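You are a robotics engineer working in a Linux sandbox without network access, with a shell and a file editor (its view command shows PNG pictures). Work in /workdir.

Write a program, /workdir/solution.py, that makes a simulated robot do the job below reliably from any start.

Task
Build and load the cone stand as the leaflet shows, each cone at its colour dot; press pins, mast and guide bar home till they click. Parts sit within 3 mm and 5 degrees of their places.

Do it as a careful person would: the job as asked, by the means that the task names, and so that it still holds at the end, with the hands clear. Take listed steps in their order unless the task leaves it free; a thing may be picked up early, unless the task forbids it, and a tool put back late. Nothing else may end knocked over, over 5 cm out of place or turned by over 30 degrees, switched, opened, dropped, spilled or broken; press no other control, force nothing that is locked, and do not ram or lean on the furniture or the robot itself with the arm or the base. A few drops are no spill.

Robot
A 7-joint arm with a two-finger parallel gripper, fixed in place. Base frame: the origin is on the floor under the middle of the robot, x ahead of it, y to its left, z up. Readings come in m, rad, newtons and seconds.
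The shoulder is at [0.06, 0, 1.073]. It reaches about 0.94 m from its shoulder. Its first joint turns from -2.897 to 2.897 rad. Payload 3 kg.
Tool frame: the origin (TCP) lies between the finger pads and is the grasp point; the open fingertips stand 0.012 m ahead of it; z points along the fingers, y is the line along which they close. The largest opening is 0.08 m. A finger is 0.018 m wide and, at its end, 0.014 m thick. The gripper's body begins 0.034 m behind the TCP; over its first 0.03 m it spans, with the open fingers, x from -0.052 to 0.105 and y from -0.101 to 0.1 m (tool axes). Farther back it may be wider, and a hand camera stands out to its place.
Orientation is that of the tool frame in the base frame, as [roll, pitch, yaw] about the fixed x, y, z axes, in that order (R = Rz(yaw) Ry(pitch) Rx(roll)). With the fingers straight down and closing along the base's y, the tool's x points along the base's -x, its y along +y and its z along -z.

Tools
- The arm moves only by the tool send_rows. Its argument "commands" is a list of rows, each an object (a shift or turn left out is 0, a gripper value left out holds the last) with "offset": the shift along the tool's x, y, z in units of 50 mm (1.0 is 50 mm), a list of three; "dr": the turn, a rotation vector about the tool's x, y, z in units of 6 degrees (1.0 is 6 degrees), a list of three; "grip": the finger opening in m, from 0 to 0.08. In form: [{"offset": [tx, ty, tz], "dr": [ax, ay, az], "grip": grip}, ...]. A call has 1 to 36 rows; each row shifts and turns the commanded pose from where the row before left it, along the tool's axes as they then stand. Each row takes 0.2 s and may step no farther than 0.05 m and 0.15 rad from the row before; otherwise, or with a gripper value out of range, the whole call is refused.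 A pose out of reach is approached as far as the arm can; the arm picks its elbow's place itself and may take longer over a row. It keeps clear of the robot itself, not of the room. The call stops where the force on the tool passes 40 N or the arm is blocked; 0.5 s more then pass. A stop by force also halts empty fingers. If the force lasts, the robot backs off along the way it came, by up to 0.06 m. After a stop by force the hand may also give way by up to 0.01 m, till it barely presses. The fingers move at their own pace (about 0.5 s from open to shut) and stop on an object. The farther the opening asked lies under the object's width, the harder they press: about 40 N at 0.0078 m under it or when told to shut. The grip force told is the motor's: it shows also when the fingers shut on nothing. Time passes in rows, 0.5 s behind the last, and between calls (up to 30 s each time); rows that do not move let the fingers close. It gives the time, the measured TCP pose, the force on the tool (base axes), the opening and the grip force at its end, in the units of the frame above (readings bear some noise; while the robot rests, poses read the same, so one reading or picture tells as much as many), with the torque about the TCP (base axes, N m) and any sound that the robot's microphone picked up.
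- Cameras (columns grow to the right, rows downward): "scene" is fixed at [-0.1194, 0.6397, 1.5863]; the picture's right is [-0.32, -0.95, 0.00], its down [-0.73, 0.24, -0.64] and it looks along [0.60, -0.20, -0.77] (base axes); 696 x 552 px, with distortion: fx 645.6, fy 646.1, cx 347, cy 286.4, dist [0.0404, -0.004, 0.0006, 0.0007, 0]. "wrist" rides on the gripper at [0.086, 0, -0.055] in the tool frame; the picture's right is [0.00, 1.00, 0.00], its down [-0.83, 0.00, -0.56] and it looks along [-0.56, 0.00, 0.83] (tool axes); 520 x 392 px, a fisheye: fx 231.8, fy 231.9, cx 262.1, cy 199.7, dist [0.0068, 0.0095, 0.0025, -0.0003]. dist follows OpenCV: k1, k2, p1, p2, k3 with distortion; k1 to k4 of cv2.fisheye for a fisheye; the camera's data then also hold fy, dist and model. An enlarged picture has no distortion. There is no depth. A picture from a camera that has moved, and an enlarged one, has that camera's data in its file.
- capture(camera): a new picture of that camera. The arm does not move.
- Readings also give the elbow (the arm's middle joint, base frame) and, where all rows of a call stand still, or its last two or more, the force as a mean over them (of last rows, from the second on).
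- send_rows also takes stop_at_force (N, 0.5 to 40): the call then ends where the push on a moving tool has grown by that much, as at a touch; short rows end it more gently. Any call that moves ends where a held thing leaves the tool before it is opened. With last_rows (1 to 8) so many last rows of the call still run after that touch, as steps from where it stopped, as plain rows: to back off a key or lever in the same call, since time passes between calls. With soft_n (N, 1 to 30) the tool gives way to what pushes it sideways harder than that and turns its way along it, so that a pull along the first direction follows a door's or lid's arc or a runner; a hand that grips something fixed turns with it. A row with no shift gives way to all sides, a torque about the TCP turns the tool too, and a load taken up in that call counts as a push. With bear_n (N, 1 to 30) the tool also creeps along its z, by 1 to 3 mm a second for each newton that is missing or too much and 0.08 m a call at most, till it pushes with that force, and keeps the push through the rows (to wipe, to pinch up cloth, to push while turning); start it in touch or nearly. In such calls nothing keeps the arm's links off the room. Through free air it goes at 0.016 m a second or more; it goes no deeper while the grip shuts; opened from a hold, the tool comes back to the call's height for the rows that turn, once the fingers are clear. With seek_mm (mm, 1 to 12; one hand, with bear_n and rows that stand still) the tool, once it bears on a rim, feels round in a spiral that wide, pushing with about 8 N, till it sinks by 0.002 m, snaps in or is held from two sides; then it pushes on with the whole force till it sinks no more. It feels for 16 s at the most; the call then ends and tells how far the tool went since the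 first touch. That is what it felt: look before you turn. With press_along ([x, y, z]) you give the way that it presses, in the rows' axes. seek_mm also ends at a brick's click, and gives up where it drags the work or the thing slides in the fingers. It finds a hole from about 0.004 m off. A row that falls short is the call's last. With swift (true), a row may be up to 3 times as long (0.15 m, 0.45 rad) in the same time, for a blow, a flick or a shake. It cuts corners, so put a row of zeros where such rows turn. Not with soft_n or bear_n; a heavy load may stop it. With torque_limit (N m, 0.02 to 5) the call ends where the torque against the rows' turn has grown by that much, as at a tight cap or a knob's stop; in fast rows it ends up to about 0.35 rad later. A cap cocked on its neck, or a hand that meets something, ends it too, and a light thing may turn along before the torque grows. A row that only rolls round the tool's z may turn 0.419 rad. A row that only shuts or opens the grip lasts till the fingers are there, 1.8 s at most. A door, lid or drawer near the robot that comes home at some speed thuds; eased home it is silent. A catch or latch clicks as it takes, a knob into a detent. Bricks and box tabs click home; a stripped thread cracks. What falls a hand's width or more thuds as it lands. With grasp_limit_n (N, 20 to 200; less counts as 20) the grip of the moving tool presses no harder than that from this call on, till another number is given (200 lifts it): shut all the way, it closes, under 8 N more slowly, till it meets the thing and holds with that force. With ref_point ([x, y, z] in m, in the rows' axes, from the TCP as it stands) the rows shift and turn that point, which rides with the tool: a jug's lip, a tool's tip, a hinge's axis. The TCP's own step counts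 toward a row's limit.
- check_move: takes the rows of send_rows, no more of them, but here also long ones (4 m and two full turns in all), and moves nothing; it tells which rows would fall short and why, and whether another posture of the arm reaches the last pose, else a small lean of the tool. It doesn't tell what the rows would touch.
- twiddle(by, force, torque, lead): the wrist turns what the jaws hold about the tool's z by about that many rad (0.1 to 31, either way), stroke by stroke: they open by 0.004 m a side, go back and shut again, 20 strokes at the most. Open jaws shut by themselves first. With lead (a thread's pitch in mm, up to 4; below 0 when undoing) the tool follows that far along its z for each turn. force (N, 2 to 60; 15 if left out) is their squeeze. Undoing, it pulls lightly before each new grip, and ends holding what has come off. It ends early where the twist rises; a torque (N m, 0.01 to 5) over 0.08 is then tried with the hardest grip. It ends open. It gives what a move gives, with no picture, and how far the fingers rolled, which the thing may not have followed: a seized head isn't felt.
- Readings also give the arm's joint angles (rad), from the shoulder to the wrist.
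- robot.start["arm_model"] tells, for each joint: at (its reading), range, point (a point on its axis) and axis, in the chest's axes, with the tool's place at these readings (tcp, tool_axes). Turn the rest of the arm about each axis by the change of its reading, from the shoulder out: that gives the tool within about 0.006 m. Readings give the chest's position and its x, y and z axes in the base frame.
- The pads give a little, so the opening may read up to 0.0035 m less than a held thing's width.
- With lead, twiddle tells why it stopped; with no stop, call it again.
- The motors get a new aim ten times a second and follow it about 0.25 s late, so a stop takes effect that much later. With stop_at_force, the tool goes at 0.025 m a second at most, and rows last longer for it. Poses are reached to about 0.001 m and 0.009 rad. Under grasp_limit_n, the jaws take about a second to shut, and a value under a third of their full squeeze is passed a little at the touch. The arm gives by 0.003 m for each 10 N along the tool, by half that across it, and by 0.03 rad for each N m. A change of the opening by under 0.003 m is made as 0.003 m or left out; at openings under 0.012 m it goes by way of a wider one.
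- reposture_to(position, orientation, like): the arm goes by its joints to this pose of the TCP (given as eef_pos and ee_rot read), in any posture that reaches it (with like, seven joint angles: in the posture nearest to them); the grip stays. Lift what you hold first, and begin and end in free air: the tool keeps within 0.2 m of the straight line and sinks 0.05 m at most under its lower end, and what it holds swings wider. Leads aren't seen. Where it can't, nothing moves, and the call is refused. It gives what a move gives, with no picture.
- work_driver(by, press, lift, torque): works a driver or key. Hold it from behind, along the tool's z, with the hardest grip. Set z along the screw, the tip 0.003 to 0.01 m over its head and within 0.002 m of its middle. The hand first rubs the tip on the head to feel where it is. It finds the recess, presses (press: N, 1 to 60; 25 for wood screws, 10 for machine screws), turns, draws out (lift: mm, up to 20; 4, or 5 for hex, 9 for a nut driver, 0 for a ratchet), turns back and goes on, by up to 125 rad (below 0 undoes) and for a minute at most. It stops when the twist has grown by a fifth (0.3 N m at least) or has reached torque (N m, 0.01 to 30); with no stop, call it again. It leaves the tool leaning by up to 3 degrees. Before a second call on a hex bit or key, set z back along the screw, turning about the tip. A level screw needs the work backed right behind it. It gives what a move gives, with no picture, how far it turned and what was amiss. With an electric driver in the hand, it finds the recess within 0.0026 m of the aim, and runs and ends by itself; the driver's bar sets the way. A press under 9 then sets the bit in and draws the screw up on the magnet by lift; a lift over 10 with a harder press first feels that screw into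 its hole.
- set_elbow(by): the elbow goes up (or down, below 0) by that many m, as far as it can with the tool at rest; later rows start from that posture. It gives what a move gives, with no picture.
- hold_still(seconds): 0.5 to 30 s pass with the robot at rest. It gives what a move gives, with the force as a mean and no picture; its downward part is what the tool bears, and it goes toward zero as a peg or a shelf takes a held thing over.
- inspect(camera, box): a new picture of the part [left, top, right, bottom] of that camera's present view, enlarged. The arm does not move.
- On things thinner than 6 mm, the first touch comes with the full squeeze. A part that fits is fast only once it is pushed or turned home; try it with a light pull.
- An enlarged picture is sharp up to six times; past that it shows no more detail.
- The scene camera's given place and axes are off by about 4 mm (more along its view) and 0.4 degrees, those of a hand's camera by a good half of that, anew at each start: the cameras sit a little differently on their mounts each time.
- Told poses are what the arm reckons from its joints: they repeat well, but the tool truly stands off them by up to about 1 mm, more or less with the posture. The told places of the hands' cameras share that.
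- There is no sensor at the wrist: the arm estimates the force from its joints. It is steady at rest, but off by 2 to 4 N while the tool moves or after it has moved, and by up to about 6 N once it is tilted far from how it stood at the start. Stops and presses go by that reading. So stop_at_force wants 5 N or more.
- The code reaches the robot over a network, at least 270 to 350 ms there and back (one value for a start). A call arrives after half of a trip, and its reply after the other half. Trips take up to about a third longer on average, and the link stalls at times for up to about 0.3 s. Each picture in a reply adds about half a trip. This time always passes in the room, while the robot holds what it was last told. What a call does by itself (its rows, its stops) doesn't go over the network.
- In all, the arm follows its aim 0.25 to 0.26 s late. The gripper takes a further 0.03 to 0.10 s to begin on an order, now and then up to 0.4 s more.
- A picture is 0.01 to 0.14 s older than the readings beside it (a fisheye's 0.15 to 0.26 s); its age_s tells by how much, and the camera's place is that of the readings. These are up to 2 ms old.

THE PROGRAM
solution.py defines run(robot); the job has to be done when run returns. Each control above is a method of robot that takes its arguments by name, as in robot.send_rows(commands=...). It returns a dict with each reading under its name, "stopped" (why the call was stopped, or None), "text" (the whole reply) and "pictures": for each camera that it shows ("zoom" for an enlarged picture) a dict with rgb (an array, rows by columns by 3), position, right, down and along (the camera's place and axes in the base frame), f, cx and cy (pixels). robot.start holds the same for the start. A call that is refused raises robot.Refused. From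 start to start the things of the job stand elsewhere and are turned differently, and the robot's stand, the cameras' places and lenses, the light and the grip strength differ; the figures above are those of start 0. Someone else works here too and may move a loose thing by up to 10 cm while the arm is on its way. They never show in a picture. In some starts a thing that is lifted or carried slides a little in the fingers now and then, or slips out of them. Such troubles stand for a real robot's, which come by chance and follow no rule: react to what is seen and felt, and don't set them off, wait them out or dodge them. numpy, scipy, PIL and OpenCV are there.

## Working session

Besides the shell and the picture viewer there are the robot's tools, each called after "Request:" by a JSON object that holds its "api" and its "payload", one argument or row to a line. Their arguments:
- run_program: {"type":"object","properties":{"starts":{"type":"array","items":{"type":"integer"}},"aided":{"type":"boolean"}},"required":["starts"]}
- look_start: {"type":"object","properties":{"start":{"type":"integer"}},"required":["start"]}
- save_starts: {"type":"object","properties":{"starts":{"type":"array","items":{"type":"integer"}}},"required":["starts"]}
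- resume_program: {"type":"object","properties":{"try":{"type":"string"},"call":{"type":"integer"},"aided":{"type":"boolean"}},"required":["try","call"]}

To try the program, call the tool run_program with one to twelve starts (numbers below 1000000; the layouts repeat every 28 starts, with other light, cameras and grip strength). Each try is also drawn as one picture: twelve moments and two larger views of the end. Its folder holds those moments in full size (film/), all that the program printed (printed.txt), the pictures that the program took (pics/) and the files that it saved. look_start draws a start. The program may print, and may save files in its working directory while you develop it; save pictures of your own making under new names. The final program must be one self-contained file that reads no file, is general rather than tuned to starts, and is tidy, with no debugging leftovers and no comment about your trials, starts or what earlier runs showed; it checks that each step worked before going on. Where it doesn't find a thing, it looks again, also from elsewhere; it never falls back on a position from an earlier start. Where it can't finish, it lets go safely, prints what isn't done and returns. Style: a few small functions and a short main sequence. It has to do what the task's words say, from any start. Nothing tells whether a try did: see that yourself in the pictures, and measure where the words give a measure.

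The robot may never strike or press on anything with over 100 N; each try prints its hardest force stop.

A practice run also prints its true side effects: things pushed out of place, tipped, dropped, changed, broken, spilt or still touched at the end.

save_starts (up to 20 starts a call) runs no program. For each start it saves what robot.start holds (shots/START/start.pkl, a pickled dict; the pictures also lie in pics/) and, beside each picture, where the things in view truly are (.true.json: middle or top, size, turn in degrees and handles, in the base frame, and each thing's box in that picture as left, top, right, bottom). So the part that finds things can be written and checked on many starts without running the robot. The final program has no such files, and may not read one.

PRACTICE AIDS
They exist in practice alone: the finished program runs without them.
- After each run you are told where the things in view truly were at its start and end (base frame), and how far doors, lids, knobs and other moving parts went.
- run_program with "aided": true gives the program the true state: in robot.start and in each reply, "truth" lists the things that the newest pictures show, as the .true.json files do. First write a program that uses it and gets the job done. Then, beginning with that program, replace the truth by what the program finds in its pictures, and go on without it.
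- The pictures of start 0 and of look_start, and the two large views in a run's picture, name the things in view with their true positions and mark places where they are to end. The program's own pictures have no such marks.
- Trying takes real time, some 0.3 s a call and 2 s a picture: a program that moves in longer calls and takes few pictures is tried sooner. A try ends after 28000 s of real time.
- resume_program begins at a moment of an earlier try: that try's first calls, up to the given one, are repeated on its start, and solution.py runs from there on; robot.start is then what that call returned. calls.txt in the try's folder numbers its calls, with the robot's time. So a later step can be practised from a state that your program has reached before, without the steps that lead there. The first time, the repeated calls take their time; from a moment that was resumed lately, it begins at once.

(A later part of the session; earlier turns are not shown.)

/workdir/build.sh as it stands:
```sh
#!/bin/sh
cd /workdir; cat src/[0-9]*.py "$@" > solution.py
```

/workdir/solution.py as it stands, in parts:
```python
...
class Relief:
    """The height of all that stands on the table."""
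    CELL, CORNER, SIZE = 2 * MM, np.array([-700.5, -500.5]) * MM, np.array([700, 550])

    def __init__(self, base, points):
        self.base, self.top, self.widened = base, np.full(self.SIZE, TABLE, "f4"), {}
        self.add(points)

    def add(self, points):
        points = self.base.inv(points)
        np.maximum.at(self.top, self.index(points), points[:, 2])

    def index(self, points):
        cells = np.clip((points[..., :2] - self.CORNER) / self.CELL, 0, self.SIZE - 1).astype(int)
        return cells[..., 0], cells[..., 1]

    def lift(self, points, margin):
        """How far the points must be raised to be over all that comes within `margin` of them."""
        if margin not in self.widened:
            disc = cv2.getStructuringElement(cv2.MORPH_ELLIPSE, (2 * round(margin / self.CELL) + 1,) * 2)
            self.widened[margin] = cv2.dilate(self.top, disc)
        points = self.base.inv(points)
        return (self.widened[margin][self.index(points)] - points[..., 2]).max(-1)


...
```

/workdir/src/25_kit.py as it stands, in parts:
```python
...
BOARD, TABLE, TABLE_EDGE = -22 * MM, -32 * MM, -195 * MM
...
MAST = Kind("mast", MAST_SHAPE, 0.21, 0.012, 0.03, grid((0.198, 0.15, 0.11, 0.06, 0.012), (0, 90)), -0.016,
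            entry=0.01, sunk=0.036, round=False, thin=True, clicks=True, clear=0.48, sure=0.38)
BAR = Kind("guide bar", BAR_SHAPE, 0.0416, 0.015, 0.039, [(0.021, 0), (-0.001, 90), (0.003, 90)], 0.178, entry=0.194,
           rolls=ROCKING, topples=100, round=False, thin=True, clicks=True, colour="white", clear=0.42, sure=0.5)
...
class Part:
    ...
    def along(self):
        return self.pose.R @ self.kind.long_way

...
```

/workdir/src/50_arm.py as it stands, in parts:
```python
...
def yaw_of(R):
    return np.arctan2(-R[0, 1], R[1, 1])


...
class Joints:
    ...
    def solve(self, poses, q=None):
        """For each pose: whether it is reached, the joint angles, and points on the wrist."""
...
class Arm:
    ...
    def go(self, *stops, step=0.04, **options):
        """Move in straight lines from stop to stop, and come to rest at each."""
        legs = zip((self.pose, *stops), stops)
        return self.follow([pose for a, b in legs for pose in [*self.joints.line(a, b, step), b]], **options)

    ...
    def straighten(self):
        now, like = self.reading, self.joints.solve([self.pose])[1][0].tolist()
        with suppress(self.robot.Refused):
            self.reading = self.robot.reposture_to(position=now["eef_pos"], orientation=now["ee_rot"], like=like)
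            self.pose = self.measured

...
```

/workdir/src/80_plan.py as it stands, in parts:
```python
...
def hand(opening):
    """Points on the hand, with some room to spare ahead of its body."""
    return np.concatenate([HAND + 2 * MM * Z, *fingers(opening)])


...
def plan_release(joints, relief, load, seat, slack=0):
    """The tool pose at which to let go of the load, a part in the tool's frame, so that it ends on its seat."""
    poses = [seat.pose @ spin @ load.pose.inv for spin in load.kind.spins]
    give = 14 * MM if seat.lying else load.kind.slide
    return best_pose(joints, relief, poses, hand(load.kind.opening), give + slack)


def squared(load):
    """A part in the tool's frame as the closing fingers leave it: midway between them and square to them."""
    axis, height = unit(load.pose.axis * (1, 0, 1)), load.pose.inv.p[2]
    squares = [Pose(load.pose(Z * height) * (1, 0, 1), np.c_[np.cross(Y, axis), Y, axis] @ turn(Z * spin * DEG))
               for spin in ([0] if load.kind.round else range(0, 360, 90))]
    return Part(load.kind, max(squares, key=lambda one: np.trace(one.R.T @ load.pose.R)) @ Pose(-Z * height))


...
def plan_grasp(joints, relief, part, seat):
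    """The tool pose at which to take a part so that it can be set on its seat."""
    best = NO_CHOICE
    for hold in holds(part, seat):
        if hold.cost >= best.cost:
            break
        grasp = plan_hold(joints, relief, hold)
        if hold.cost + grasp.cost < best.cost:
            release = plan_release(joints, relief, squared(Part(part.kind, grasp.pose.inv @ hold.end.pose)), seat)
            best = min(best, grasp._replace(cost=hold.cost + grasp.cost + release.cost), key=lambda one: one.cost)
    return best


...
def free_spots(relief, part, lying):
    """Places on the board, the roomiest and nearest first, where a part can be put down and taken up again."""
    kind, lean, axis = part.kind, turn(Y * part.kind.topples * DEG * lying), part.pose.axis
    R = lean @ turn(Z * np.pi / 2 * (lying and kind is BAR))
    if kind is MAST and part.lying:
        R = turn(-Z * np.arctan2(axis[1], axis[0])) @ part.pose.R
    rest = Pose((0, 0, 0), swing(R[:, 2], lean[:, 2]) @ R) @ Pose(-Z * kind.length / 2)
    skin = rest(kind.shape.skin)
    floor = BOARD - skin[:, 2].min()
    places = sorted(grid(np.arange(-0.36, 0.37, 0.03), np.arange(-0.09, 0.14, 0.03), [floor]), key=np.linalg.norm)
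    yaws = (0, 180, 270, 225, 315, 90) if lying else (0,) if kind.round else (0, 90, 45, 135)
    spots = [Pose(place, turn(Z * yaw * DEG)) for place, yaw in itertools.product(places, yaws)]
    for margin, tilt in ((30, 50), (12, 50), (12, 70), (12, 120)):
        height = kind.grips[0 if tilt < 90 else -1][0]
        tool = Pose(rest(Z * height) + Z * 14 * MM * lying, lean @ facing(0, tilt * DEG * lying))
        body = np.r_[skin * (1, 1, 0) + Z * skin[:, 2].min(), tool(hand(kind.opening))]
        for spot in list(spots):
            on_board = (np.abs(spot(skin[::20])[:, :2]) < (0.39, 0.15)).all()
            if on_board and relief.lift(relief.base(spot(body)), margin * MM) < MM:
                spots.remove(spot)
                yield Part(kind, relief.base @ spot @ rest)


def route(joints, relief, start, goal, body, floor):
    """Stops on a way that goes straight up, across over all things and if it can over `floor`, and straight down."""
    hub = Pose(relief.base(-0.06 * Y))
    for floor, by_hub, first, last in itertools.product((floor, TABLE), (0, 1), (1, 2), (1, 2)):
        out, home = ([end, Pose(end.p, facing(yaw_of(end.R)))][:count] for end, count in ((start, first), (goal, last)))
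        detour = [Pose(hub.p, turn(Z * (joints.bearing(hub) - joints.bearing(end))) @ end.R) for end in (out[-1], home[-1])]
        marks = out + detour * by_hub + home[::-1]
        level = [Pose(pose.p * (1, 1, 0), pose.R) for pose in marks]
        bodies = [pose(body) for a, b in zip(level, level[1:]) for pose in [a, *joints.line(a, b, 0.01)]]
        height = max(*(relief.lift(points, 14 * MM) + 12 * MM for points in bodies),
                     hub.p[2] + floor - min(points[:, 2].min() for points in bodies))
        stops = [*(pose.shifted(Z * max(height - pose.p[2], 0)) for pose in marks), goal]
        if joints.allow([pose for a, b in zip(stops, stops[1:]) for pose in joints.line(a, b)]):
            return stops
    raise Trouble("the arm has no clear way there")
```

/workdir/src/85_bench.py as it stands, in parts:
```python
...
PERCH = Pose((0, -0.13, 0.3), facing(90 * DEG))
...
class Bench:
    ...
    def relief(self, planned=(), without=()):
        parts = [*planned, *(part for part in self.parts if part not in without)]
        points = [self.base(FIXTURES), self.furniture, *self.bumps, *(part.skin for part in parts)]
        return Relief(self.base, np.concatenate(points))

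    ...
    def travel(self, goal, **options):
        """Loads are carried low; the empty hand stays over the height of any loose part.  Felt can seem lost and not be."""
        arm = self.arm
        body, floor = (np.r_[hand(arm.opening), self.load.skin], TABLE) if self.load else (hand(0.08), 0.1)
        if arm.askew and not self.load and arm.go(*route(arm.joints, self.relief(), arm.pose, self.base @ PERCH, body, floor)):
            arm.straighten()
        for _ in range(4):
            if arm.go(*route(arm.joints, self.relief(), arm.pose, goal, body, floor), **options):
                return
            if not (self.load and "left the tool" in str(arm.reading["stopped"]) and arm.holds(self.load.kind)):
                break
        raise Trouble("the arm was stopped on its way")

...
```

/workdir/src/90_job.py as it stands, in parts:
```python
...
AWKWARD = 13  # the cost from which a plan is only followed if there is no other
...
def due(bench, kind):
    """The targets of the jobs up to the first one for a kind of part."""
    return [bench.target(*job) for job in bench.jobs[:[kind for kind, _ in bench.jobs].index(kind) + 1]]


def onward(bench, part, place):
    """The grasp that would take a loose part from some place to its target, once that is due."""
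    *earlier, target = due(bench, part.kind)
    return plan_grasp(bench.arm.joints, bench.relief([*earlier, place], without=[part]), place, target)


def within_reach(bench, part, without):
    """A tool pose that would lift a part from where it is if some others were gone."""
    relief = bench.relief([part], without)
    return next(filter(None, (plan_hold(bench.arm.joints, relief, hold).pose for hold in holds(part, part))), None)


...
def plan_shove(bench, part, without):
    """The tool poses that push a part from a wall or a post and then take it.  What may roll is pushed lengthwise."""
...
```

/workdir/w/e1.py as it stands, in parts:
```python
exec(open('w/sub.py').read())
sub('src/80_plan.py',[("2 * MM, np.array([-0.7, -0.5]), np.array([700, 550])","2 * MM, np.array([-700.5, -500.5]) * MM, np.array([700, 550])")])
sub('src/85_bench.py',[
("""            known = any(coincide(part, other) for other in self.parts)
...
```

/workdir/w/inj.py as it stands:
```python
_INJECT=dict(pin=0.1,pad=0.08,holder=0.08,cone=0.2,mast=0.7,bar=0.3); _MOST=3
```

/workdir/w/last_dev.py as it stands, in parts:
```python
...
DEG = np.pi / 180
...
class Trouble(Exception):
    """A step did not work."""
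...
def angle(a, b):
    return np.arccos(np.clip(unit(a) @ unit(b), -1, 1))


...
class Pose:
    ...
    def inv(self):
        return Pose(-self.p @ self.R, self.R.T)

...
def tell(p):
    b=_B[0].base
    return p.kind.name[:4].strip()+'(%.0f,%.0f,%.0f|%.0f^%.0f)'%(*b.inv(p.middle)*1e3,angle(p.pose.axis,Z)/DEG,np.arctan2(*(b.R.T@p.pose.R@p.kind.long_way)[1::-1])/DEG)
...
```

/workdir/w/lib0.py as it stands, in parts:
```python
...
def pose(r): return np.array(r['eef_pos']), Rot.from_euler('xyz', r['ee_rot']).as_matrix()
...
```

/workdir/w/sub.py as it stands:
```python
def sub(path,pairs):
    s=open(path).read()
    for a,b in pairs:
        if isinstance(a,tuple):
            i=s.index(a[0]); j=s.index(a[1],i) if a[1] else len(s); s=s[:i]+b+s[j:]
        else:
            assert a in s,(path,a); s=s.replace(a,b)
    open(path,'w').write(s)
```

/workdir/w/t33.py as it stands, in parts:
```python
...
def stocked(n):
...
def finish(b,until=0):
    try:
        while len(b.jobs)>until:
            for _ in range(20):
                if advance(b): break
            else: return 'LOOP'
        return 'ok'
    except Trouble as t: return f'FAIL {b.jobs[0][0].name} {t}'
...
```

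```bash
cd /workdir && cat w/t33.py; cat w/t38.py; sed -i 's/np.array(\[-700.5, -500.5\]) \* MM/np.array([-0.7, -0.5])/' solution.py; python3 w/t33.py 33 | cut -c1-200; ./build.sh w/dbg.py
```

```text
# offline: stock and the whole plan, with moves that always work
exec(open('w/dev.py').read())
import os
start=pickle.load(open('shots/0/start.pkl','rb')); LOG=[]
def fake(bench,part,grasp,seat):
    J=bench.arm.joints; rel=bench.relief(); g=grasp.pose
    route(J,rel,bench.arm.pose,g,hand(.08),0.1)
    end=min(part.ends,key=lambda e:np.linalg.norm(e.pose(Z*part.kind.grips[0][0])-g.p))
    load=squared(Part(part.kind,g.inv@end.pose)); bench.loose.remove(part); rel=bench.relief()
    r=plan_release(J,rel,load,seat)
    if r.pose is None: raise Trouble('no room after squaring')
    route(J,rel,g,r.pose,np.r_[hand(part.kind.width),load.skin],TABLE); bench.arm.pose=r.pose
    d=lambda c:f'yaw{yaw_of((bench.base.inv@c.pose).R)/DEG:.0f} tilt{angle(c.pose.axis,-Z)/DEG:.0f} up{c.rise*1e3:.0f}'
    if grasp.cost>1.5 or not any(same_place(seat,bench.target(part.kind,i)) for i in range(5)): LOG.append(f'{tell(part)}->{tell(seat)} c{grasp.cost:.1f} {d(grasp)} | {d(r)}')
    bench.loose.append(Part(seat.kind,seat.pose)); bench.arm.clicked=np.linalg.norm(load.pose.inv.p[:2])<6*MM
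fit_part=move_part=fake
def push(bench,part,start,end):
    shift=end.p-start.p
    LOG.append(f'push {tell(part)} by {np.round(bench.base.inv.R@shift*1e3)} yaw{yaw_of((bench.base.inv@start).R)/DEG:.0f} tilt{angle(start.axis,-Z)/DEG:.0f}')
    part.pose=part.pose.shifted(shift)
def _search(s): raise Trouble('search')
Bench.search=_search; Bench.travel=lambda s,g:None
note=lambda *a:None
def stocked(n):
    class R: pass
    r=R(); r.start=start; b=Bench(r); f=f'w/stock{n}.pkl'
    if not os.path.exists(f):
        V,base,mount,err,S=survey(n); vs=[V[f'fish{i}'] for i in range(6)]; BASE[0]=b.base=base
        b.measure=lambda g:vs; globals()['base_guesses']=lambda arm:[base]
        b.take_stock()
        pickle.dump(((base.p,base.R),b.furniture,[(p.kind.name,p.pose.p,p.pose.R) for p in b.loose],[(k.name,i) for k,i in b.jobs]),open(f,'wb'))
    base,b.furniture,loose,jobs=pickle.load(open(f,'rb')); BASE[0]=b.base=Pose(*base)
    b.loose=[Part(KINDS[k],Pose(p,R)) for k,p,R in loose]; b.leaflet=[(KINDS[k],i) for k,i in jobs]; b.posts=[b.base@Pose(p) for p in (*HOLES,SOCKET)]
    return b
def finish(b,until=0):
    try:
        while len(b.jobs)>until:
            for _ in range(20):
                if advance(b): break
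            else: return 'LOOP'
        return 'ok'
    except Trouble as t: return f'FAIL {b.jobs[0][0].name} {t}'
if __name__=='__main__' and sys.argv[0].endswith('t33.py'):
  for n in map(int,sys.argv[1:]):
    t0=time.time(); b=stocked(n); LOG.clear(); print(n,len(b.loose),[tell(p) for p in b.loose if not p.upright],finish(b),'%.0fs'%(time.time()-t0),*['\n    '+l for l in LOG],flush=True)
# offline: plan on from a logged state
exec(open('w/t33.py').read())
def _jobs(b,fitted,jobs):
    K={k.name:k for k in COUNTS}; b.fitted={(p.kind,min(range(5),key=lambda i:np.linalg.norm(b.target(p.kind,i).middle-p.middle))):p for p in fitted}
    rank=lambda j:[PIN.shape is j[0].shape,j[0] is PAD,j[0] is HOLDER,j[0] in CONES,j[0] is MAST,j[0] is BAR].index(True)
    b.leaflet=sorted(list(b.fitted)+[(K[k],i) for k,i in jobs],key=rank)
def restored(run,call):
    class R: pass
    r=R(); st=next(log(run,['start'])); r.start=st[2]; b=Bench(r); b.furniture=st[3]
    S=[x for x in log(run,['state']) if x[1]==call][-1]
    b.loose,fitted,jobs,b.posts,b.arm.mount,b.base,b.stations,b.arm.offset,b.arm.pose,b.arm.clicked,b.suspects=S[2:]
    _jobs(b,fitted,jobs); BASE[0]=b.base
    return b
if sys.argv[0].endswith('t38.py'):
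    b=restored(sys.argv[1],int(sys.argv[2])); t0=time.time(); print(*map(tell,b.loose)); print(finish(b),'%.0fs'%(time.time()-t0),*['\n    '+l for l in LOG])
33 18 [] FAIL guide bar it is not in sight and within reach 24s 
    mast(166,128,83|0^-176)->mast(180,-90,-16|90^0) c5.7 yaw179 tilt60 up0 | yaw180 tilt30 up11 
    mast(180,-90,-16|90^0)->mast(-0,58,89|0^0) c4.7 yaw-0 tilt45 up11 | yaw180 tilt45 up0
```

```bash
cd /workdir && cat > w/t110.py <<'EOF'
import sys; sys.argv=sys.argv[:1]
exec(open('w/t38.py').read())
b=stocked(33)
print(*map(tell,b.loose))
print(finish(b,6), LOG)
bar=[p for p in b.loose if p.kind is BAR][0]
print(tell(bar), 'onward',onward(b,bar,bar).cost,'reach',bool(within_reach(b,bar,[])),'alone',bool(within_reach(b,bar,b.loose)))
print('shove',plan_shove(b,bar,[]))
import cv2
rel=b.relief(); im=np.uint8(np.clip((rel.top.T[::-1]-TABLE)/0.15,0,1)**0.5*255); cv2.imwrite('w/a.png',cv2.resize(im,None,fx=1.5,fy=1.5))
EOF
python3 w/t110.py; ls runs | awk -F_ '{n=substr($2,6); if (n%28==5) print}' | tr '\n' ' '
```

```text
pin(16,-102,20|0^97) pin(-34,-102,20|0^150) pin(-84,-102,20|0^-171) pin(-134,-101,20|0^-109) felt(328,39,-11|0^123) felt(236,128,-11|0^177) felt(328,128,-11|0^-172) felt(236,39,-11|0^155) hold(235,-66,-2|0^163) hold(63,-107,-2|0^52) hold(150,-93,-2|0^148) hold(165,168,-2|0^97) purp(-289,-131,33|0^-33) yell(-235,74,33|0^-77) teal(-247,-21,33|0^-174) red(-327,15,33|0^-90) mast(166,128,83|0^-176) guid(-30,135,-1|0^0)
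ok ['mast(166,128,83|0^-176)->mast(180,-90,-16|90^0) c5.7 yaw179 tilt60 up0 | yaw180 tilt30 up11']
guid(-30,135,-1|0^0) onward inf reach True alone True
shove [<__main__.Pose object at 0x7f4979de8170>, <__main__.Pose object at 0x7f4979e25250>, <__main__.Pose object at 0x7f4979de7a70>]
009_start33 017_start33 019_start33 035_start61 036_start61 042_start145 045_start173 050_start173 055_start229 057_start257 059_start285 
```

View /workdir/w/a.png

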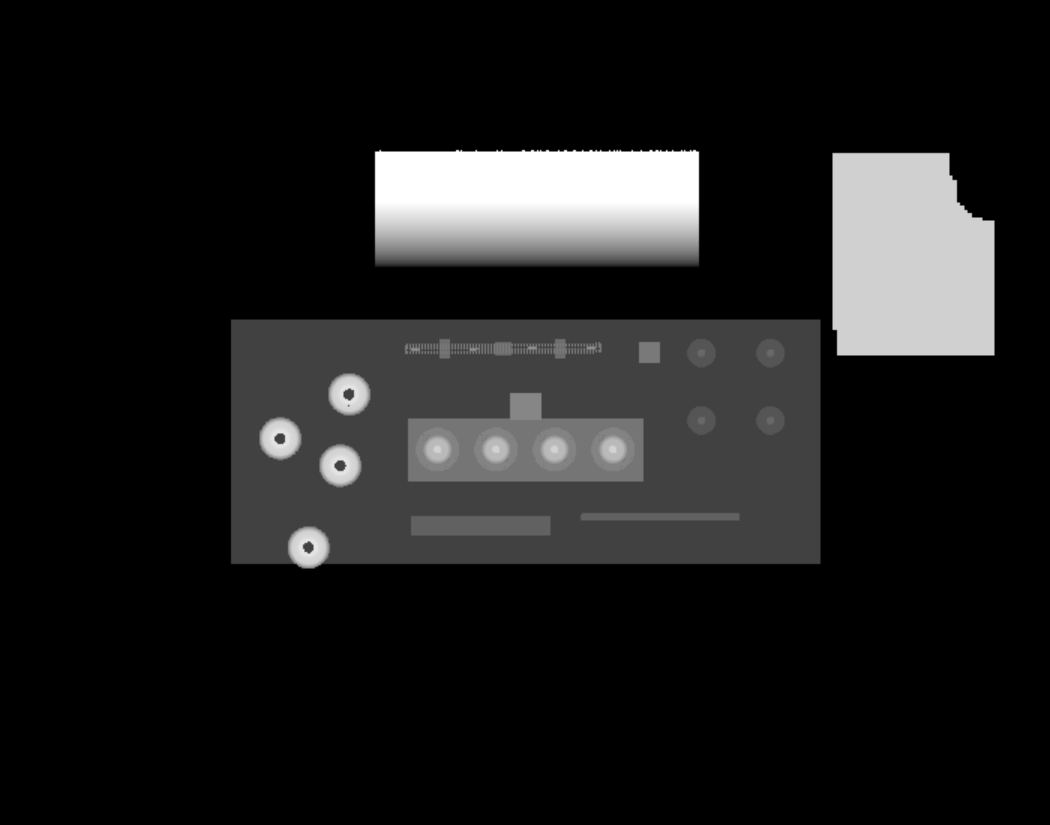

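```bash
cd /workdir && for r in 055_start229 059_start285 050_start173; do echo == $r; grep -n "PICK \(mast\|guid\|hold\)\|TROUBLE" runs/$r/notes.txt | cut -c1-160; tail -3 runs/$r/printed.txt | cut -c1-200; done
```

```text
== 055_start229
91:[207] PICK hold(235,-66,-2|0^-179) cost 0.11 rise 0 79 0
98:[225] PICK hold(150,-93,-2|0^180) cost 0.12 rise 0 81 0
105:[243] PICK hold(63,-107,-2|0^178) cost 0.14 rise 0 86 0
112:[256] PICK mast(166,129,83|0^164) cost 5.70 rise 0 180 60
117:[275] PICK hold(165,168,-2|0^-180) cost 0.62 rise 0 89 10
124:[288] PICK guid(-30,136,-1|0^-0) cost 1.26 rise 0 180 10
158:[377] PICK mast(270,-59,-16|90^-45) cost 4.92 rise 12 -45 45
166:[399] PICK mast(0,58,90|0^7) cost 1.01 rise 0 -179 0
180:[429] PICK guid(210,90,-1|0^-0) cost 0.60 rise 0 0 0
The stand is built and loaded.
== 059_start285
83:[160] PICK hold(63,-107,-2|0^-94) cost 0.14 rise 0 96 0
89:[166] TROUBLE the arm was stopped on its way
98:[228] PICK hold(235,-66,-2|0^-126) cost 0.14 rise 0 84 0
105:[245] PICK hold(150,-93,-2|0^-33) cost 0.14 rise 0 74 0
112:[259] PICK hold(84,-121,-6|98^48) cost 0.21 rise 0 48 8
118:[276] PICK hold(184,-90,-5|95^0) cost 4.73 rise 1 0 50
124:[284] TROUBLE the arm was stopped on its way
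130:[330] PICK hold(225,-73,-6|98^-168) cost 10.07 rise 6 -174 52
141:[351] PICK mast(166,129,83|0^-167) cost 5.67 rise 0 -180 60
147:[358] TROUBLE the arm was stopped on its way
154:[408] PICK hold(166,168,-2|0^-102) cost 0.66 rise 0 80 10
161:[423] PICK guid(-30,135,-0|11^-0) cost 0.69 rise 0 180 11
195:[503] PICK mast(237,16,-16|90^-27) cost 4.88 rise 11 -27 40
203:[527] PICK mast(1,58,90|0^-8) cost 1.01 rise 0 180 0
216:[551] PICK guid(238,-90,-1|0^-1) cost 0.19 rise 0 -1 0
The stand is built and loaded.
== 050_start173
1:[585] PICK guid(242,-90,-1|0^-0) cost 0.10 rise 0 0 0
7:[605] PICK mast(185,-26,-16|90^-103) cost 7.66 rise 12 -103 30
23:[662] PICK mast(-0,58,90|0^161) cost 1.01 rise 0 -180 0
33:[687] PICK guid(-300,0,-1|0^90) cost 0.52 rise 0 90 0
The stand is built and loaded.
```

```bash
cd /workdir && cat >> w/t110.py <<'EOF'
relief, room = b.relief(), b.relief(due(b, BAR)[:-1], without=[bar])
for spot in itertools.islice(free_spots(room,bar,False),30):
    g=plan_grasp(b.arm.joints,relief,bar,spot)
    print(tell(spot),'%.1f'%g.cost,'%.1f'%onward(b,bar,spot).cost)
EOF
python3 w/t110.py | tail -32
```

```text
pin(16,-102,20|0^97) pin(-34,-102,20|0^150) pin(-84,-102,20|0^-171) pin(-134,-101,20|0^-109) felt(328,39,-11|0^123) felt(236,128,-11|0^177) felt(328,128,-11|0^-172) felt(236,39,-11|0^155) hold(235,-66,-2|0^163) hold(63,-107,-2|0^52) hold(150,-93,-2|0^148) hold(165,168,-2|0^97) purp(-289,-131,33|0^-33) yell(-235,74,33|0^-77) teal(-247,-21,33|0^-174) red(-327,15,33|0^-90) mast(166,128,83|0^-176) guid(-30,135,-1|0^0)
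ok ['mast(166,128,83|0^-176)->mast(180,-90,-16|90^0) c5.7 yaw179 tilt60 up0 | yaw180 tilt30 up11']
guid(-30,135,-1|0^0) onward inf reach True alone True
shove [<__main__.Pose object at 0x7fb0bc1cc170>, <__main__.Pose object at 0x7fb0bc215250>, <__main__.Pose object at 0x7fb0bc1cba70>]
```

```bash
cd /workdir && cat > w/t111.py <<'EOF'
import sys; sys.argv=sys.argv[:1]
exec(open('w/t38.py').read())
import copy
b=stocked(33); finish(b,6)
mast=[p for p in b.loose if p.kind is MAST][0]
room=b.relief(due(b,MAST)[:-1],without=[mast])
spots=[s for s in itertools.islice(free_spots(room,mast,True),90)]
spots=[s for s in spots if onward(b,mast,s).cost<0.9*AWKWARD]
print(len(spots))
seen=[]
for s in spots:
    if any(np.linalg.norm(s.middle-o.middle)<0.02 and abs(s.along@o.along)>0.95 for o in seen): continue
    seen.append(s)
    c=copy.copy(b); c.fitted=dict(b.fitted); c.posts=list(b.posts); c.loose=[Part(p.kind,p.pose) for p in b.loose if p is not mast]+[s]
    LOG.clear(); t0=time.time(); r=finish(c)
    print(tell(s),r,'%.0fs'%(time.time()-t0),[l.split(' c')[0] for l in LOG if not l.startswith('mast') or '(-0,58' not in l],flush=True)
EOF
cat > w/e2.py <<'EOF'
exec(open('w/sub.py').read())
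sub('src/80_plan.py',[("((30, 50), (12, 50), (12, 70), (12, 120))","((30, 50), (12, 50), (12, 70), (12, 120), (6, 50))")])
EOF
python3 w/e2.py; ./build.sh w/dbg.py; time python3 w/t111.py
```

```text
34
mast(180,-90,-16|90^0) ok 4s ['guid(-30,135,-1|0^0)->guid(360,0,-1|0^90)']
mast(210,-90,-16|90^0) ok 4s ['guid(-30,135,-1|0^0)->guid(360,0,-1|0^90)']
mast(240,-90,-16|90^0) ok 5s ['guid(-30,135,-1|0^0)->guid(360,0,-1|0^90)']
mast(270,-90,-16|90^0) ok 4s ['guid(-30,135,-1|0^0)->guid(210,90,-1|0^0)']
mast(120,-60,-16|90^0) ok 5s ['guid(-30,135,-1|0^0)->guid(270,-0,-1|0^90)']
mast(150,-60,-16|90^0) ok 5s ['guid(-30,135,-1|0^0)->guid(270,-0,-1|0^90)']
mast(180,-30,-16|90^-90) ok 5s ['guid(-30,135,-1|0^0)->guid(270,-0,-1|0^90)']
mast(180,-60,-16|90^0) ok 4s ['guid(-30,135,-1|0^0)->guid(360,0,-1|0^90)']
mast(180,90,-16|90^0) ok 5s ['guid(-30,135,-1|0^0)->guid(240,-90,-1|0^0)']
mast(210,-60,-16|90^0) ok 4s ['guid(-30,135,-1|0^0)->guid(360,0,-1|0^90)']
mast(210,-60,-16|90^-135) ok 4s ['guid(-30,135,-1|0^0)->guid(360,0,-1|0^90)']
mast(240,-60,-16|90^0) ok 4s ['guid(-30,135,-1|0^0)->guid(360,0,-1|0^90)']
mast(270,-0,-16|90^-90) FAIL mast the arm has no clear way there 5s ['guid(-30,135,-1|0^0)->guid(360,0,-1|0^90)']
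mast(270,-30,-16|90^-90) FAIL mast the arm has no clear way there 5s ['guid(-30,135,-1|0^0)->guid(360,0,-1|0^90)']
mast(270,30,-16|90^-90) FAIL mast the arm has no clear way there 5s ['guid(-30,135,-1|0^0)->guid(360,0,-1|0^90)']
mast(270,-60,-16|90^0) ok 4s ['guid(-30,135,-1|0^0)->guid(210,90,-1|0^0)']
mast(270,-60,-16|90^-45) ok 10s ['guid(-30,135,-1|0^0)->guid(360,0,-1|0^90)', 'mast(270,-60,-16|90^-45)->mast(-240,30,-16|90^-135)']
mast(300,-60,-16|90^-135) ok 5s ['guid(-30,135,-1|0^0)->guid(210,90,-1|0^0)']
mast(90,-60,-16|90^0) ok 5s ['guid(-30,135,-1|0^0)->guid(270,-0,-1|0^90)']
mast(120,90,-16|90^0) ok 5s ['guid(-30,135,-1|0^0)->guid(240,-90,-1|0^0)']
mast(150,-90,-16|90^0) ok 4s ['guid(-30,135,-1|0^0)->guid(270,-0,-1|0^90)']
mast(180,0,-16|90^-90) ok 4s ['guid(-30,135,-1|0^0)->guid(270,-0,-1|0^90)']
mast(180,-60,-16|90^-135) ok 4s ['guid(-30,135,-1|0^0)->guid(360,0,-1|0^90)']
mast(210,-30,-16|90^-135) ok 4s ['guid(-30,135,-1|0^0)->guid(360,0,-1|0^90)']
mast(240,-30,-16|90^-45) ok 4s ['guid(-30,135,-1|0^0)->guid(360,0,-1|0^90)']
mast(240,-60,-16|90^-135) ok 4s ['guid(-30,135,-1|0^0)->guid(210,90,-1|0^0)']
mast(240,-60,-16|90^-45) ok 4s ['guid(-30,135,-1|0^0)->guid(360,0,-1|0^90)']
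mast(270,-0,-16|90^0) ok 5s ['guid(-30,135,-1|0^0)->guid(240,-90,-1|0^0)']
mast(270,-30,-16|90^0) ok 5s ['guid(-30,135,-1|0^0)->guid(210,-90,-1|0^0)']
mast(270,-60,-16|90^-135) ok 5s ['guid(-30,135,-1|0^0)->guid(210,90,-1|0^0)']
mast(300,-30,-16|90^-135) ok 5s ['guid(-30,135,-1|0^0)->guid(210,90,-1|0^0)']
mast(360,0,-16|90^-90) ok 5s ['guid(-30,135,-1|0^0)->guid(210,-90,-1|0^0)']
mast(360,-30,-16|90^-90) FAIL mast the arm has no clear way there 6s ['guid(-30,135,-1|0^0)->guid(270,-0,-1|0^90)']
mast(360,30,-16|90^-90) ok 5s ['guid(-30,135,-1|0^0)->guid(210,-90,-1|0^0)']
real	3m8.084s
user	4m41.974s
sys	0m5.474s
```

```bash
cd /workdir && cat src/50_arm*; cat > w/t112.py <<'EOF'
import sys; sys.argv=sys.argv[:1]
exec(open('w/t38.py').read())
import copy
b=stocked(33); finish(b,6)
mast=[p for p in b.loose if p.kind is MAST][0]
room=b.relief(due(b,MAST)[:-1],without=[mast])
spots=[s for s in itertools.islice(free_spots(room,mast,True),90) if tell(s) in ('mast(270,-0,-16|90^-90)','mast(360,-30,-16|90^-90)')]
J=b.arm.joints
d=lambda p:f'{np.round((b.base.inv@p).p*1e3)} yaw{yaw_of((b.base.inv@p).R)/DEG:.0f} tilt{angle(p.axis,-Z)/DEG:.0f} q{np.round(J.solve([p])[1][0],2)}'
_r=route
def route(*a):
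    try: return _r(*a)
    except Trouble: print('   no route',d(a[2]),'->',d(a[3])); raise
for s in spots:
    c=copy.copy(b); c.fitted=dict(b.fitted); c.posts=list(b.posts); c.loose=[Part(p.kind,p.pose) for p in b.loose if p is not mast]+[s]
    LOG.clear(); print(tell(s),finish(c))
print(b.base.p, yaw_of(b.base.R)/DEG, np.round(b.base.R,2))
EOF
python3 w/t112.py
```

```text
# ---------------------------------------------------------------- the arm

LENS = Pose((0.086, 0, -0.055), np.c_[Y, turn(Y * -34.2 * DEG) @ -X, turn(Y * -34.2 * DEG) @ Z])
PALM = block((-21, 21), (-102, 102), (-100, -34), 6)
HAND = np.r_[PALM, block((-32, 32), (-102, 102), (-100, -60), 8), block((-52, -31), (-18, 18), (-85, -47), 6),
             block((75, 107), (-14, 14), (-80, -47), 6), block((30, 80), (-6, 6), (-100, -66), 6),
             block((-46, 46), (-65, 90), (-160, -100), 10), block((-48, 48), (-48, 48), (-270, -160), 12)]
FINGER = np.r_[block((-9.5, 9.5), (0, 14), (-8, 12), 4), block((-10.5, 10.5), (0, 26), (-36, -8), 4)]
BALL = unit(block((-1, 1), (-1, 1), (-1, 1), 0.3))


def fingers(opening):
    return [(FINGER + Y * opening / 2) * (1, side, 1) for side in (1, -1)]


def facing(yaw, tilt=0.0):
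    """Tool axes with the fingers down, the camera looking toward `yaw` and the tips swung that way by `tilt`."""
    return turn(Z * yaw) @ turn(Y * (np.pi - tilt))


def yaw_of(R):
    return np.arctan2(-R[0, 1], R[1, 1])


def wrapped(a):
    return (a + np.pi) % (2 * np.pi) - np.pi


class Joints:
    """The arm's joints: they tell in advance which poses it reaches, and where its wrist then is."""

    def __init__(self, start):
        model = start["arm_model"]
        chest = Pose(start["chest position"], np.transpose(start["chest axes"]))
        self.at, (self.low, self.high) = np.array(model["at"]), np.transpose(model["range"]) + [[0.1], [-0.1]]
        self.low[3] = 0.75  # the elbow keeps a little bend
        self.points, self.axes = chest(model["point"]), np.array(model["axis"]) @ chest.R.T
        self.tool = chest @ Pose(model["tcp"], np.transpose(model["tool_axes"]))

    def bearing(self, pose):
        return np.arctan2(*(pose.p - self.points[0])[1::-1])

    def twist(self, pose):
        """Roughly the last joint's angle at a pose."""
        middle = (self.low[6] + self.high[6]) / 2
        return middle + wrapped(self.bearing(pose) - yaw_of(pose.R) - middle)

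    def forward(self, q):
        R, p, points, axes = np.tile(np.eye(3), (len(q), 1, 1)), np.zeros((len(q), 3)), [], []
        for j in range(7):
            axes.append(R @ self.axes[j])
            points.append(R @ self.points[j] + p)
            step = Rotation.from_rotvec(axes[j] * (q[:, j:j + 1] - self.at[j])).as_matrix()
            R, p = step @ R, np.einsum("nij,nj->ni", step, p - points[j]) + points[j]
        return R @ self.tool.p + p, R @ self.tool.R, np.stack(points, 1), np.stack(axes, 1)

    def solve(self, poses, q=None):
        """For each pose: whether it is reached, the joint angles, and points on the wrist."""
        goal_p, goal_R = np.array([pose.p for pose in poses]), np.array([pose.R for pose in poses])
        if q is None:
            q = np.array([(self.bearing(pose), 0.3, 0, 1.8, 0, 1.0, self.twist(pose)) for pose in poses])
        for _ in range(20):
            p, R, points, axes = self.forward(q)
            miss = np.c_[goal_p - p, 0.3 * Rotation.from_matrix(goal_R @ R.swapaxes(1, 2)).as_rotvec()]
            J = np.concatenate([np.cross(axes, p[:, None] - points), 0.3 * axes], 2)
            step = (J @ np.linalg.solve(J.swapaxes(1, 2) @ J + 2e-4 * np.eye(6), miss[..., None]))[..., 0]
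            q = np.clip(q + step / np.maximum(np.abs(step).max(1, keepdims=True) / 0.4, 1), self.low, self.high)
        wrist = [points[:, 5, None] + axes[:, 5, None] * side + 0.055 * BALL for side in (-0.06, 0, 0.06)]
        return np.linalg.norm(miss, axis=1) < 1.5 * MM, q, np.concatenate(wrist, 1)

    def allow(self, path):
        """Whether each pose of a path is reached, if need be from the posture at the pose before."""
        reached, q, _ = self.solve(path)
        return reached.all() or (reached | self.solve(path, np.r_[q[:1], q[:-1]])[0]).all()

    def effort(self, q):
        """What speaks against postures: joints near their ends, a swung elbow, a straight or twisted wrist."""
        cramp = np.maximum(0.35 - np.minimum(q - self.low, self.high - q), 0).sum(1)
        wound = (q[:, 6] < self.low[6] + 0.25) | (q[:, 6] > self.high[6] - 0.25)
        return 2 * cramp + 2 * wound + q[:, 2] ** 2 + 2 * np.maximum(0.2 - q[:, 5], 0) + 0.05 * q[:, 6] ** 2

    def line(self, a, b, step=0.04):
        """Poses that ease from a to b in a straight line, turning the way that the last joint allows."""
        spin = wrapped(self.bearing(b) - self.bearing(a)) - self.twist(b) + self.twist(a)
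        lean = Rotation.from_matrix(a.R.T @ turn(-Z * spin) @ b.R).as_rotvec()
        rows = max(np.linalg.norm(b.p - a.p), 0.3 * (abs(spin) + np.linalg.norm(lean))) / step
        pace = np.ones(max(int(np.ceil(rows)), 1) + (rows > 1.5))
        if len(pace) > 2:
            pace[[0, -1]] = 0.5
        return [Pose(a.p + (b.p - a.p) * t, turn(Z * spin * t) @ a.R @ turn(lean * t))
                for t in np.cumsum(pace) / pace.sum()]


def as_rows(path):
    steps = [a.inv @ b for a, b in zip(path, path[1:])]
    return [{"offset": (s.p / 0.05).tolist(), "dr": (Rotation.from_matrix(s.R).as_rotvec() / (6 * DEG)).tolist()}
            for s in steps]


class Arm:
    """Moves the tool and takes pictures.  `pose` is where the tool was last sent, as the wrist camera tells it."""

    def __init__(self, robot):
        self.robot, self.reading, self.joints = robot, robot.start, Joints(robot.start)
        self.fisheye, self.mount = View(robot.start["pictures"]["wrist"]), np.zeros(6)
        self.offset, self.clicked = Pose((0, 0, 0)), False
        self.centre = np.zeros(3)  # where pictures show the middle between the fingers, in the tool's frame
        self.pose = self.measured

    @property
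    def reckoned(self):
        return Pose(self.reading["eef_pos"], Rotation.from_euler("xyz", self.reading["ee_rot"]).as_matrix())

    @property
    def measured(self):
        return self.offset @ self.reckoned

    @property
    def opening(self):
        return self.reading["gripper_width"]

    def follow(self, path, grip=None, **options):
        """Run through the poses; False if something stopped the tool on the way."""
        for first in range(0, len(path), 36):
            part = path[first:first + 36]
            rows = as_rows([self.pose, *part])
            if grip is not None:
                rows[0]["grip"] = float(grip)
            self.reading = self.robot.send_rows(commands=rows, **options)
            self.clicked |= "snap" in str(self.reading.get("heard"))
            if self.reading["stopped"] or any("out of reach" in key for key in self.reading):
                self.pose = self.measured
                return False
            self.pose = part[-1]
        return True

    def go(self, *stops, step=0.04, **options):
        """Move in straight lines from stop to stop, and come to rest at each."""
        legs = zip((self.pose, *stops), stops)
        return self.follow([pose for a, b in legs for pose in [*self.joints.line(a, b, step), b]], **options)

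    def settle(self, pose, tip=(0, 0, 0)):
        """Go to a pose so that a point in the tool's frame comes over its place as exactly as can be."""
        self.go(pose)
        for tolerance in (0.35, 0.45, 0.55, 0.65, 0.75):
            miss = (pose(tip) - self.measured(tip)) * (1, 1, 0)
            if np.linalg.norm(miss) < tolerance * MM:
                break
            self.pose = pose.shifted(-miss)
            self.go(pose)
        note("    settle", tolerance, miss * 1e3)

    def feel(self, way, reach):
        """Bear lightly on a rim and feel round for the hole."""
        self.follow([self.pose] * 2, bear_n=9, seek_mm=reach, press_along=(way @ self.pose.R).tolist())
        self.pose = self.measured

    @property
    def askew(self):
        """Whether the elbow has wandered to one side."""
        return abs(self.reading["joint angles"][2]) > 0.7

    def straighten(self):
        now, like = self.reading, self.joints.solve([self.pose])[1][0].tolist()
        with suppress(self.robot.Refused):
            self.reading = self.robot.reposture_to(position=now["eef_pos"], orientation=now["ee_rot"], like=like)
            self.pose = self.measured

    def grip(self, opening):
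        if not self.follow([self.pose] * 4, grip=opening, grasp_limit_n=200):
            self.follow([self.pose] * 3, grip=opening)

    def holds(self, kind):
        """Whether the fingers press on something that wide.  On felt the force flickers, so it is read again."""
        for _ in range(2):
            if self.reading["gripper_force"] < 0.7:
                self.reading = self.robot.hold_still(seconds=0.5)
        return self.opening > kind.width / 2 and self.reading["gripper_force"] >= 0.7

    def looks(self, part):
        """An enlarged picture of a part, and of a long part a second one of what lies near its foot."""
        skin = part.skin
        reach = np.linalg.norm(skin - part.pose.p, axis=1)
        return [self.look(points) for points in [skin, skin[reach < 0.055]][:1 + (reach.max() > 0.125)]]

    def look(self, points=None):
        """A wrist picture, enlarged round the points if some are given and in view."""
        low = high = [0, 0]
        if points is not None:
            self.fisheye.pose = (self.pose @ LENS).nudged(self.mount)
            pixels, size = self.fisheye.pixels(points), self.fisheye.hidden.shape[::-1]
            low, high = np.clip([pixels.min(0) - 12, pixels.max(0) + 12], 0, size).astype(int).tolist()
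        if min(np.subtract(high, low)) < 10:
            view = View(self.robot.capture(camera="wrist")["pictures"]["wrist"], self.mount)
        else:
            view = View(self.robot.inspect(camera="wrist", box=low + high)["pictures"]["zoom"], self.mount)
        self.pose = view.told @ LENS.inv
        self.offset = self.pose @ self.reckoned.inv
        for body in [PALM, *fingers(self.opening)]:
            view.hide(self.pose(body))
        return view


   no route [270. -93.  -4.] yaw-90 tilt30 q[ 0.08  0.7   0.34  2.32 -0.08 -0.32 -3.55] -> [ 12.  58. 182.] yaw180 tilt60 q[ 0.5   0.74  0.25  1.47  0.93  1.27 -2.11]
mast(270,-0,-16|90^-90) FAIL mast the arm has no clear way there
   no route [ 360. -123.   -5.] yaw-90 tilt30 q[-0.22  0.73  0.41  2.27 -0.33 -0.23 -3.55] -> [ 11.  58. 182.] yaw180 tilt60 q[ 0.5   0.74  0.25  1.47  0.93  1.27 -2.11]
mast(360,-30,-16|90^-90) FAIL mast the arm has no clear way there
[0.4474 0.5244 0.7726] -44.96875053915075 [[ 0.71  0.71  0.  ]
 [-0.71  0.71  0.  ]
 [ 0.    0.    1.  ]]
```

```bash
cd /workdir && cat > w/e3.py <<'EOF'
exec(open('w/sub.py').read())
sub('src/80_plan.py',[("""            release = plan_release(joints, relief, squared(Part(part.kind, grasp.pose.inv @ hold.end.pose)), seat)
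            best = min(best, grasp._replace(cost=hold.cost + grasp.cost + release.cost), key=lambda one: one.cost)
""","""            load = squared(Part(part.kind, grasp.pose.inv @ hold.end.pose))
            release, body = plan_release(joints, relief, load, seat), np.r_[hand(part.kind.width), load.skin]
            cost = hold.cost + grasp.cost + release.cost
            if cost < best.cost and (cost < 3 or route(joints, relief, grasp.pose, release.pose, body, TABLE)):
                best = grasp._replace(cost=cost)
"""),
("""            return stops
    raise Trouble("the arm has no clear way there")""","""            return stops
    return []""")])
sub('src/85_bench.py',[("""        if arm.askew and not self.load and arm.go(*route(arm.joints, self.relief(), arm.pose, self.base @ PERCH, body, floor)):
            arm.straighten()
        for _ in range(4):
            if arm.go(*route(arm.joints, self.relief(), arm.pose, goal, body, floor), **options):
""","""
        def way(end):
            stops = route(arm.joints, self.relief(), arm.pose, end, body, floor)
            if not stops:
                raise Trouble("the arm has no clear way there")
            return stops

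        if arm.askew and not self.load and arm.go(*way(self.base @ PERCH)):
            arm.straighten()
        for _ in range(4):
            if arm.go(*way(goal), **options):
""")])
sub('w/t33.py',[("    route(J,rel,bench.arm.pose,g,hand(.08),0.1)\n","    if not route(J,rel,bench.arm.pose,g,hand(.08),0.1): raise Trouble('no way to grasp')\n"),
("    route(J,rel,g,r.pose,np.r_[hand(part.kind.width),load.skin],TABLE); bench.arm.pose=r.pose","    if not route(J,rel,g,r.pose,np.r_[hand(part.kind.width),load.skin],TABLE): raise Trouble('no way to release')\n    bench.arm.pose=r.pose")])
EOF
python3 w/e3.py; ./build.sh w/dbg.py; grep -n "route(" src/* w/dbg.py w/inj.py w/res*.py 2>/dev/null | cut -c1-120; sed -i 's/print(tell(s),finish(c))/t0=time.time(); print(tell(s),finish(c),time.time()-t0,LOG)/' w/t112.py; python3 w/t112.py;  time python3 w/t33.py 28 29 33 36 41 2>&1 | tail -40 | cut -c1-220
```

```text
src/80_plan.py:105:            if cost < best.cost and (cost < 3 or route(joints, relief, grasp.pose, release.pose, body
src/80_plan.py:151:def route(joints, relief, start, goal, body, floor):
src/85_bench.py:58:            stops = route(arm.joints, self.relief(), arm.pose, end, body, floor)
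mast(270,-0,-16|90^-90) ok 5.411516189575195 ['guid(-30,135,-1|0^0)->guid(360,0,-1|0^90) c0.7 yaw-180 tilt0 up0 | yaw90 tilt0 up0', 'mast(270,-0,-16|90^-90)->mast(-0,58,89|0^0) c11.6 yaw-90 tilt30 up11 | yaw180 tilt60 up0']
mast(360,-30,-16|90^-90) ok 7.27846884727478 ['guid(-30,135,-1|0^0)->guid(270,-0,-1|0^90) c0.7 yaw-180 tilt0 up0 | yaw90 tilt0 up0', 'mast(360,-30,-16|90^-90)->mast(-0,58,89|0^0) c12.4 yaw-90 tilt30 up14 | yaw180 tilt60 up0']
[0.4474 0.5244 0.7726] -44.96875053915075 [[ 0.71  0.71  0.  ]
 [-0.71  0.71  0.  ]
 [ 0.    0.    1.  ]]
28 18 [] ok 11s 
    felt(328,128,-11|0^132)->felt(117,0,4|0^-0) c1.6 yaw72 tilt20 up1 | yaw165 tilt20 up31 
    guid(-29,135,-1|0^-0)->guid(240,-90,-1|0^-0) c0.9 yaw180 tilt0 up0 | yaw0 tilt0 up0
29 18 [] ok 16s 
    felt(328,128,-11|0^109)->felt(39,0,4|0^0) c1.7 yaw49 tilt10 up0 | yaw165 tilt10 up31 
    felt(236,129,-11|0^-145)->felt(117,0,4|0^0) c1.8 yaw140 tilt10 up0 | yaw165 tilt10 up31 
    guid(-18,157,-1|0^5)->guid(240,-90,-1|0^0) c2.4 yaw5 tilt10 up0 | yaw-0 tilt0 up0 
    red(-355,161,33|0^-171)->red(117,0,63|0^0) c5.2 yaw112 tilt45 up0 | yaw180 tilt45 up0
33 18 [] ok 61s 
    mast(166,128,83|0^-176)->mast(180,-90,-16|90^0) c5.7 yaw179 tilt60 up0 | yaw180 tilt30 up11 
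    guid(-30,135,-1|0^0)->guid(360,0,-1|0^90) c0.7 yaw-180 tilt0 up0 | yaw90 tilt0 up0 
    mast(180,-90,-16|90^0)->mast(-0,58,89|0^0) c5.2 yaw-0 tilt30 up11 | yaw180 tilt60 up0
36 18 ['hold(431,-115,-16|99^-11)'] ok 9s 
    hold(431,-115,-16|99^-11)->hold(117,0,28|0^0) c5.1 yaw-11 tilt49 up3 | yaw165 tilt50 up0 
    guid(-29,134,-1|0^0)->guid(-0,58,199|0^-0) c2.5 yaw177 tilt22 up1 | yaw-180 tilt20 up0
41 18 ['hold(405,69,-7|23^-2)'] ok 11s 
    felt(235,129,-11|0^-166)->felt(117,0,4|0^0) c1.5 yaw134 tilt10 up0 | yaw165 tilt10 up31 
    hold(405,69,-7|23^-2)->hold(117,0,28|0^-0) c1.5 yaw41 tilt16 up0 | yaw165 tilt20 up4 
    guid(-29,135,-1|0^-0)->guid(240,-90,-1|0^0) c2.2 yaw180 tilt10 up0 | yaw-0 tilt0 up0
real	1m47.489s
user	2m14.855s
sys	0m2.158s
```

```bash
cd /workdir && cat w/final.py && python3 w/final.py && python3 -c "import ast;ast.parse(open('solution.py').read())" && wc solution.py && awk 'length>125{print FILENAME": "FNR": "length}' solution.py; grep -n "note\|keep(\|tell(\|truth\|traceback" solution.py; python3 -m pyflakes solution.py 2>&1 | head
```

```text
# final.py : the tidy build, without the development lines
import glob,re
text=''.join(open(f).read() for f in sorted(glob.glob('src/[0-9]*.py')))
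lines=[l for l in text.split('\n') if not re.match(r'\s*(note\(|keep\(|q0 = |close = list\(close\))',l)]
open('solution.py','w').write('\n'.join(lines).rstrip()+'\n')
 1743 11375 88241 solution.py
solution.py: 860: 126
solution.py: 873: 128
solution.py: 1301: 128
solution.py: 1415: 128
solution.py: 1692: 127
python3.13: No module named pyflakes
```

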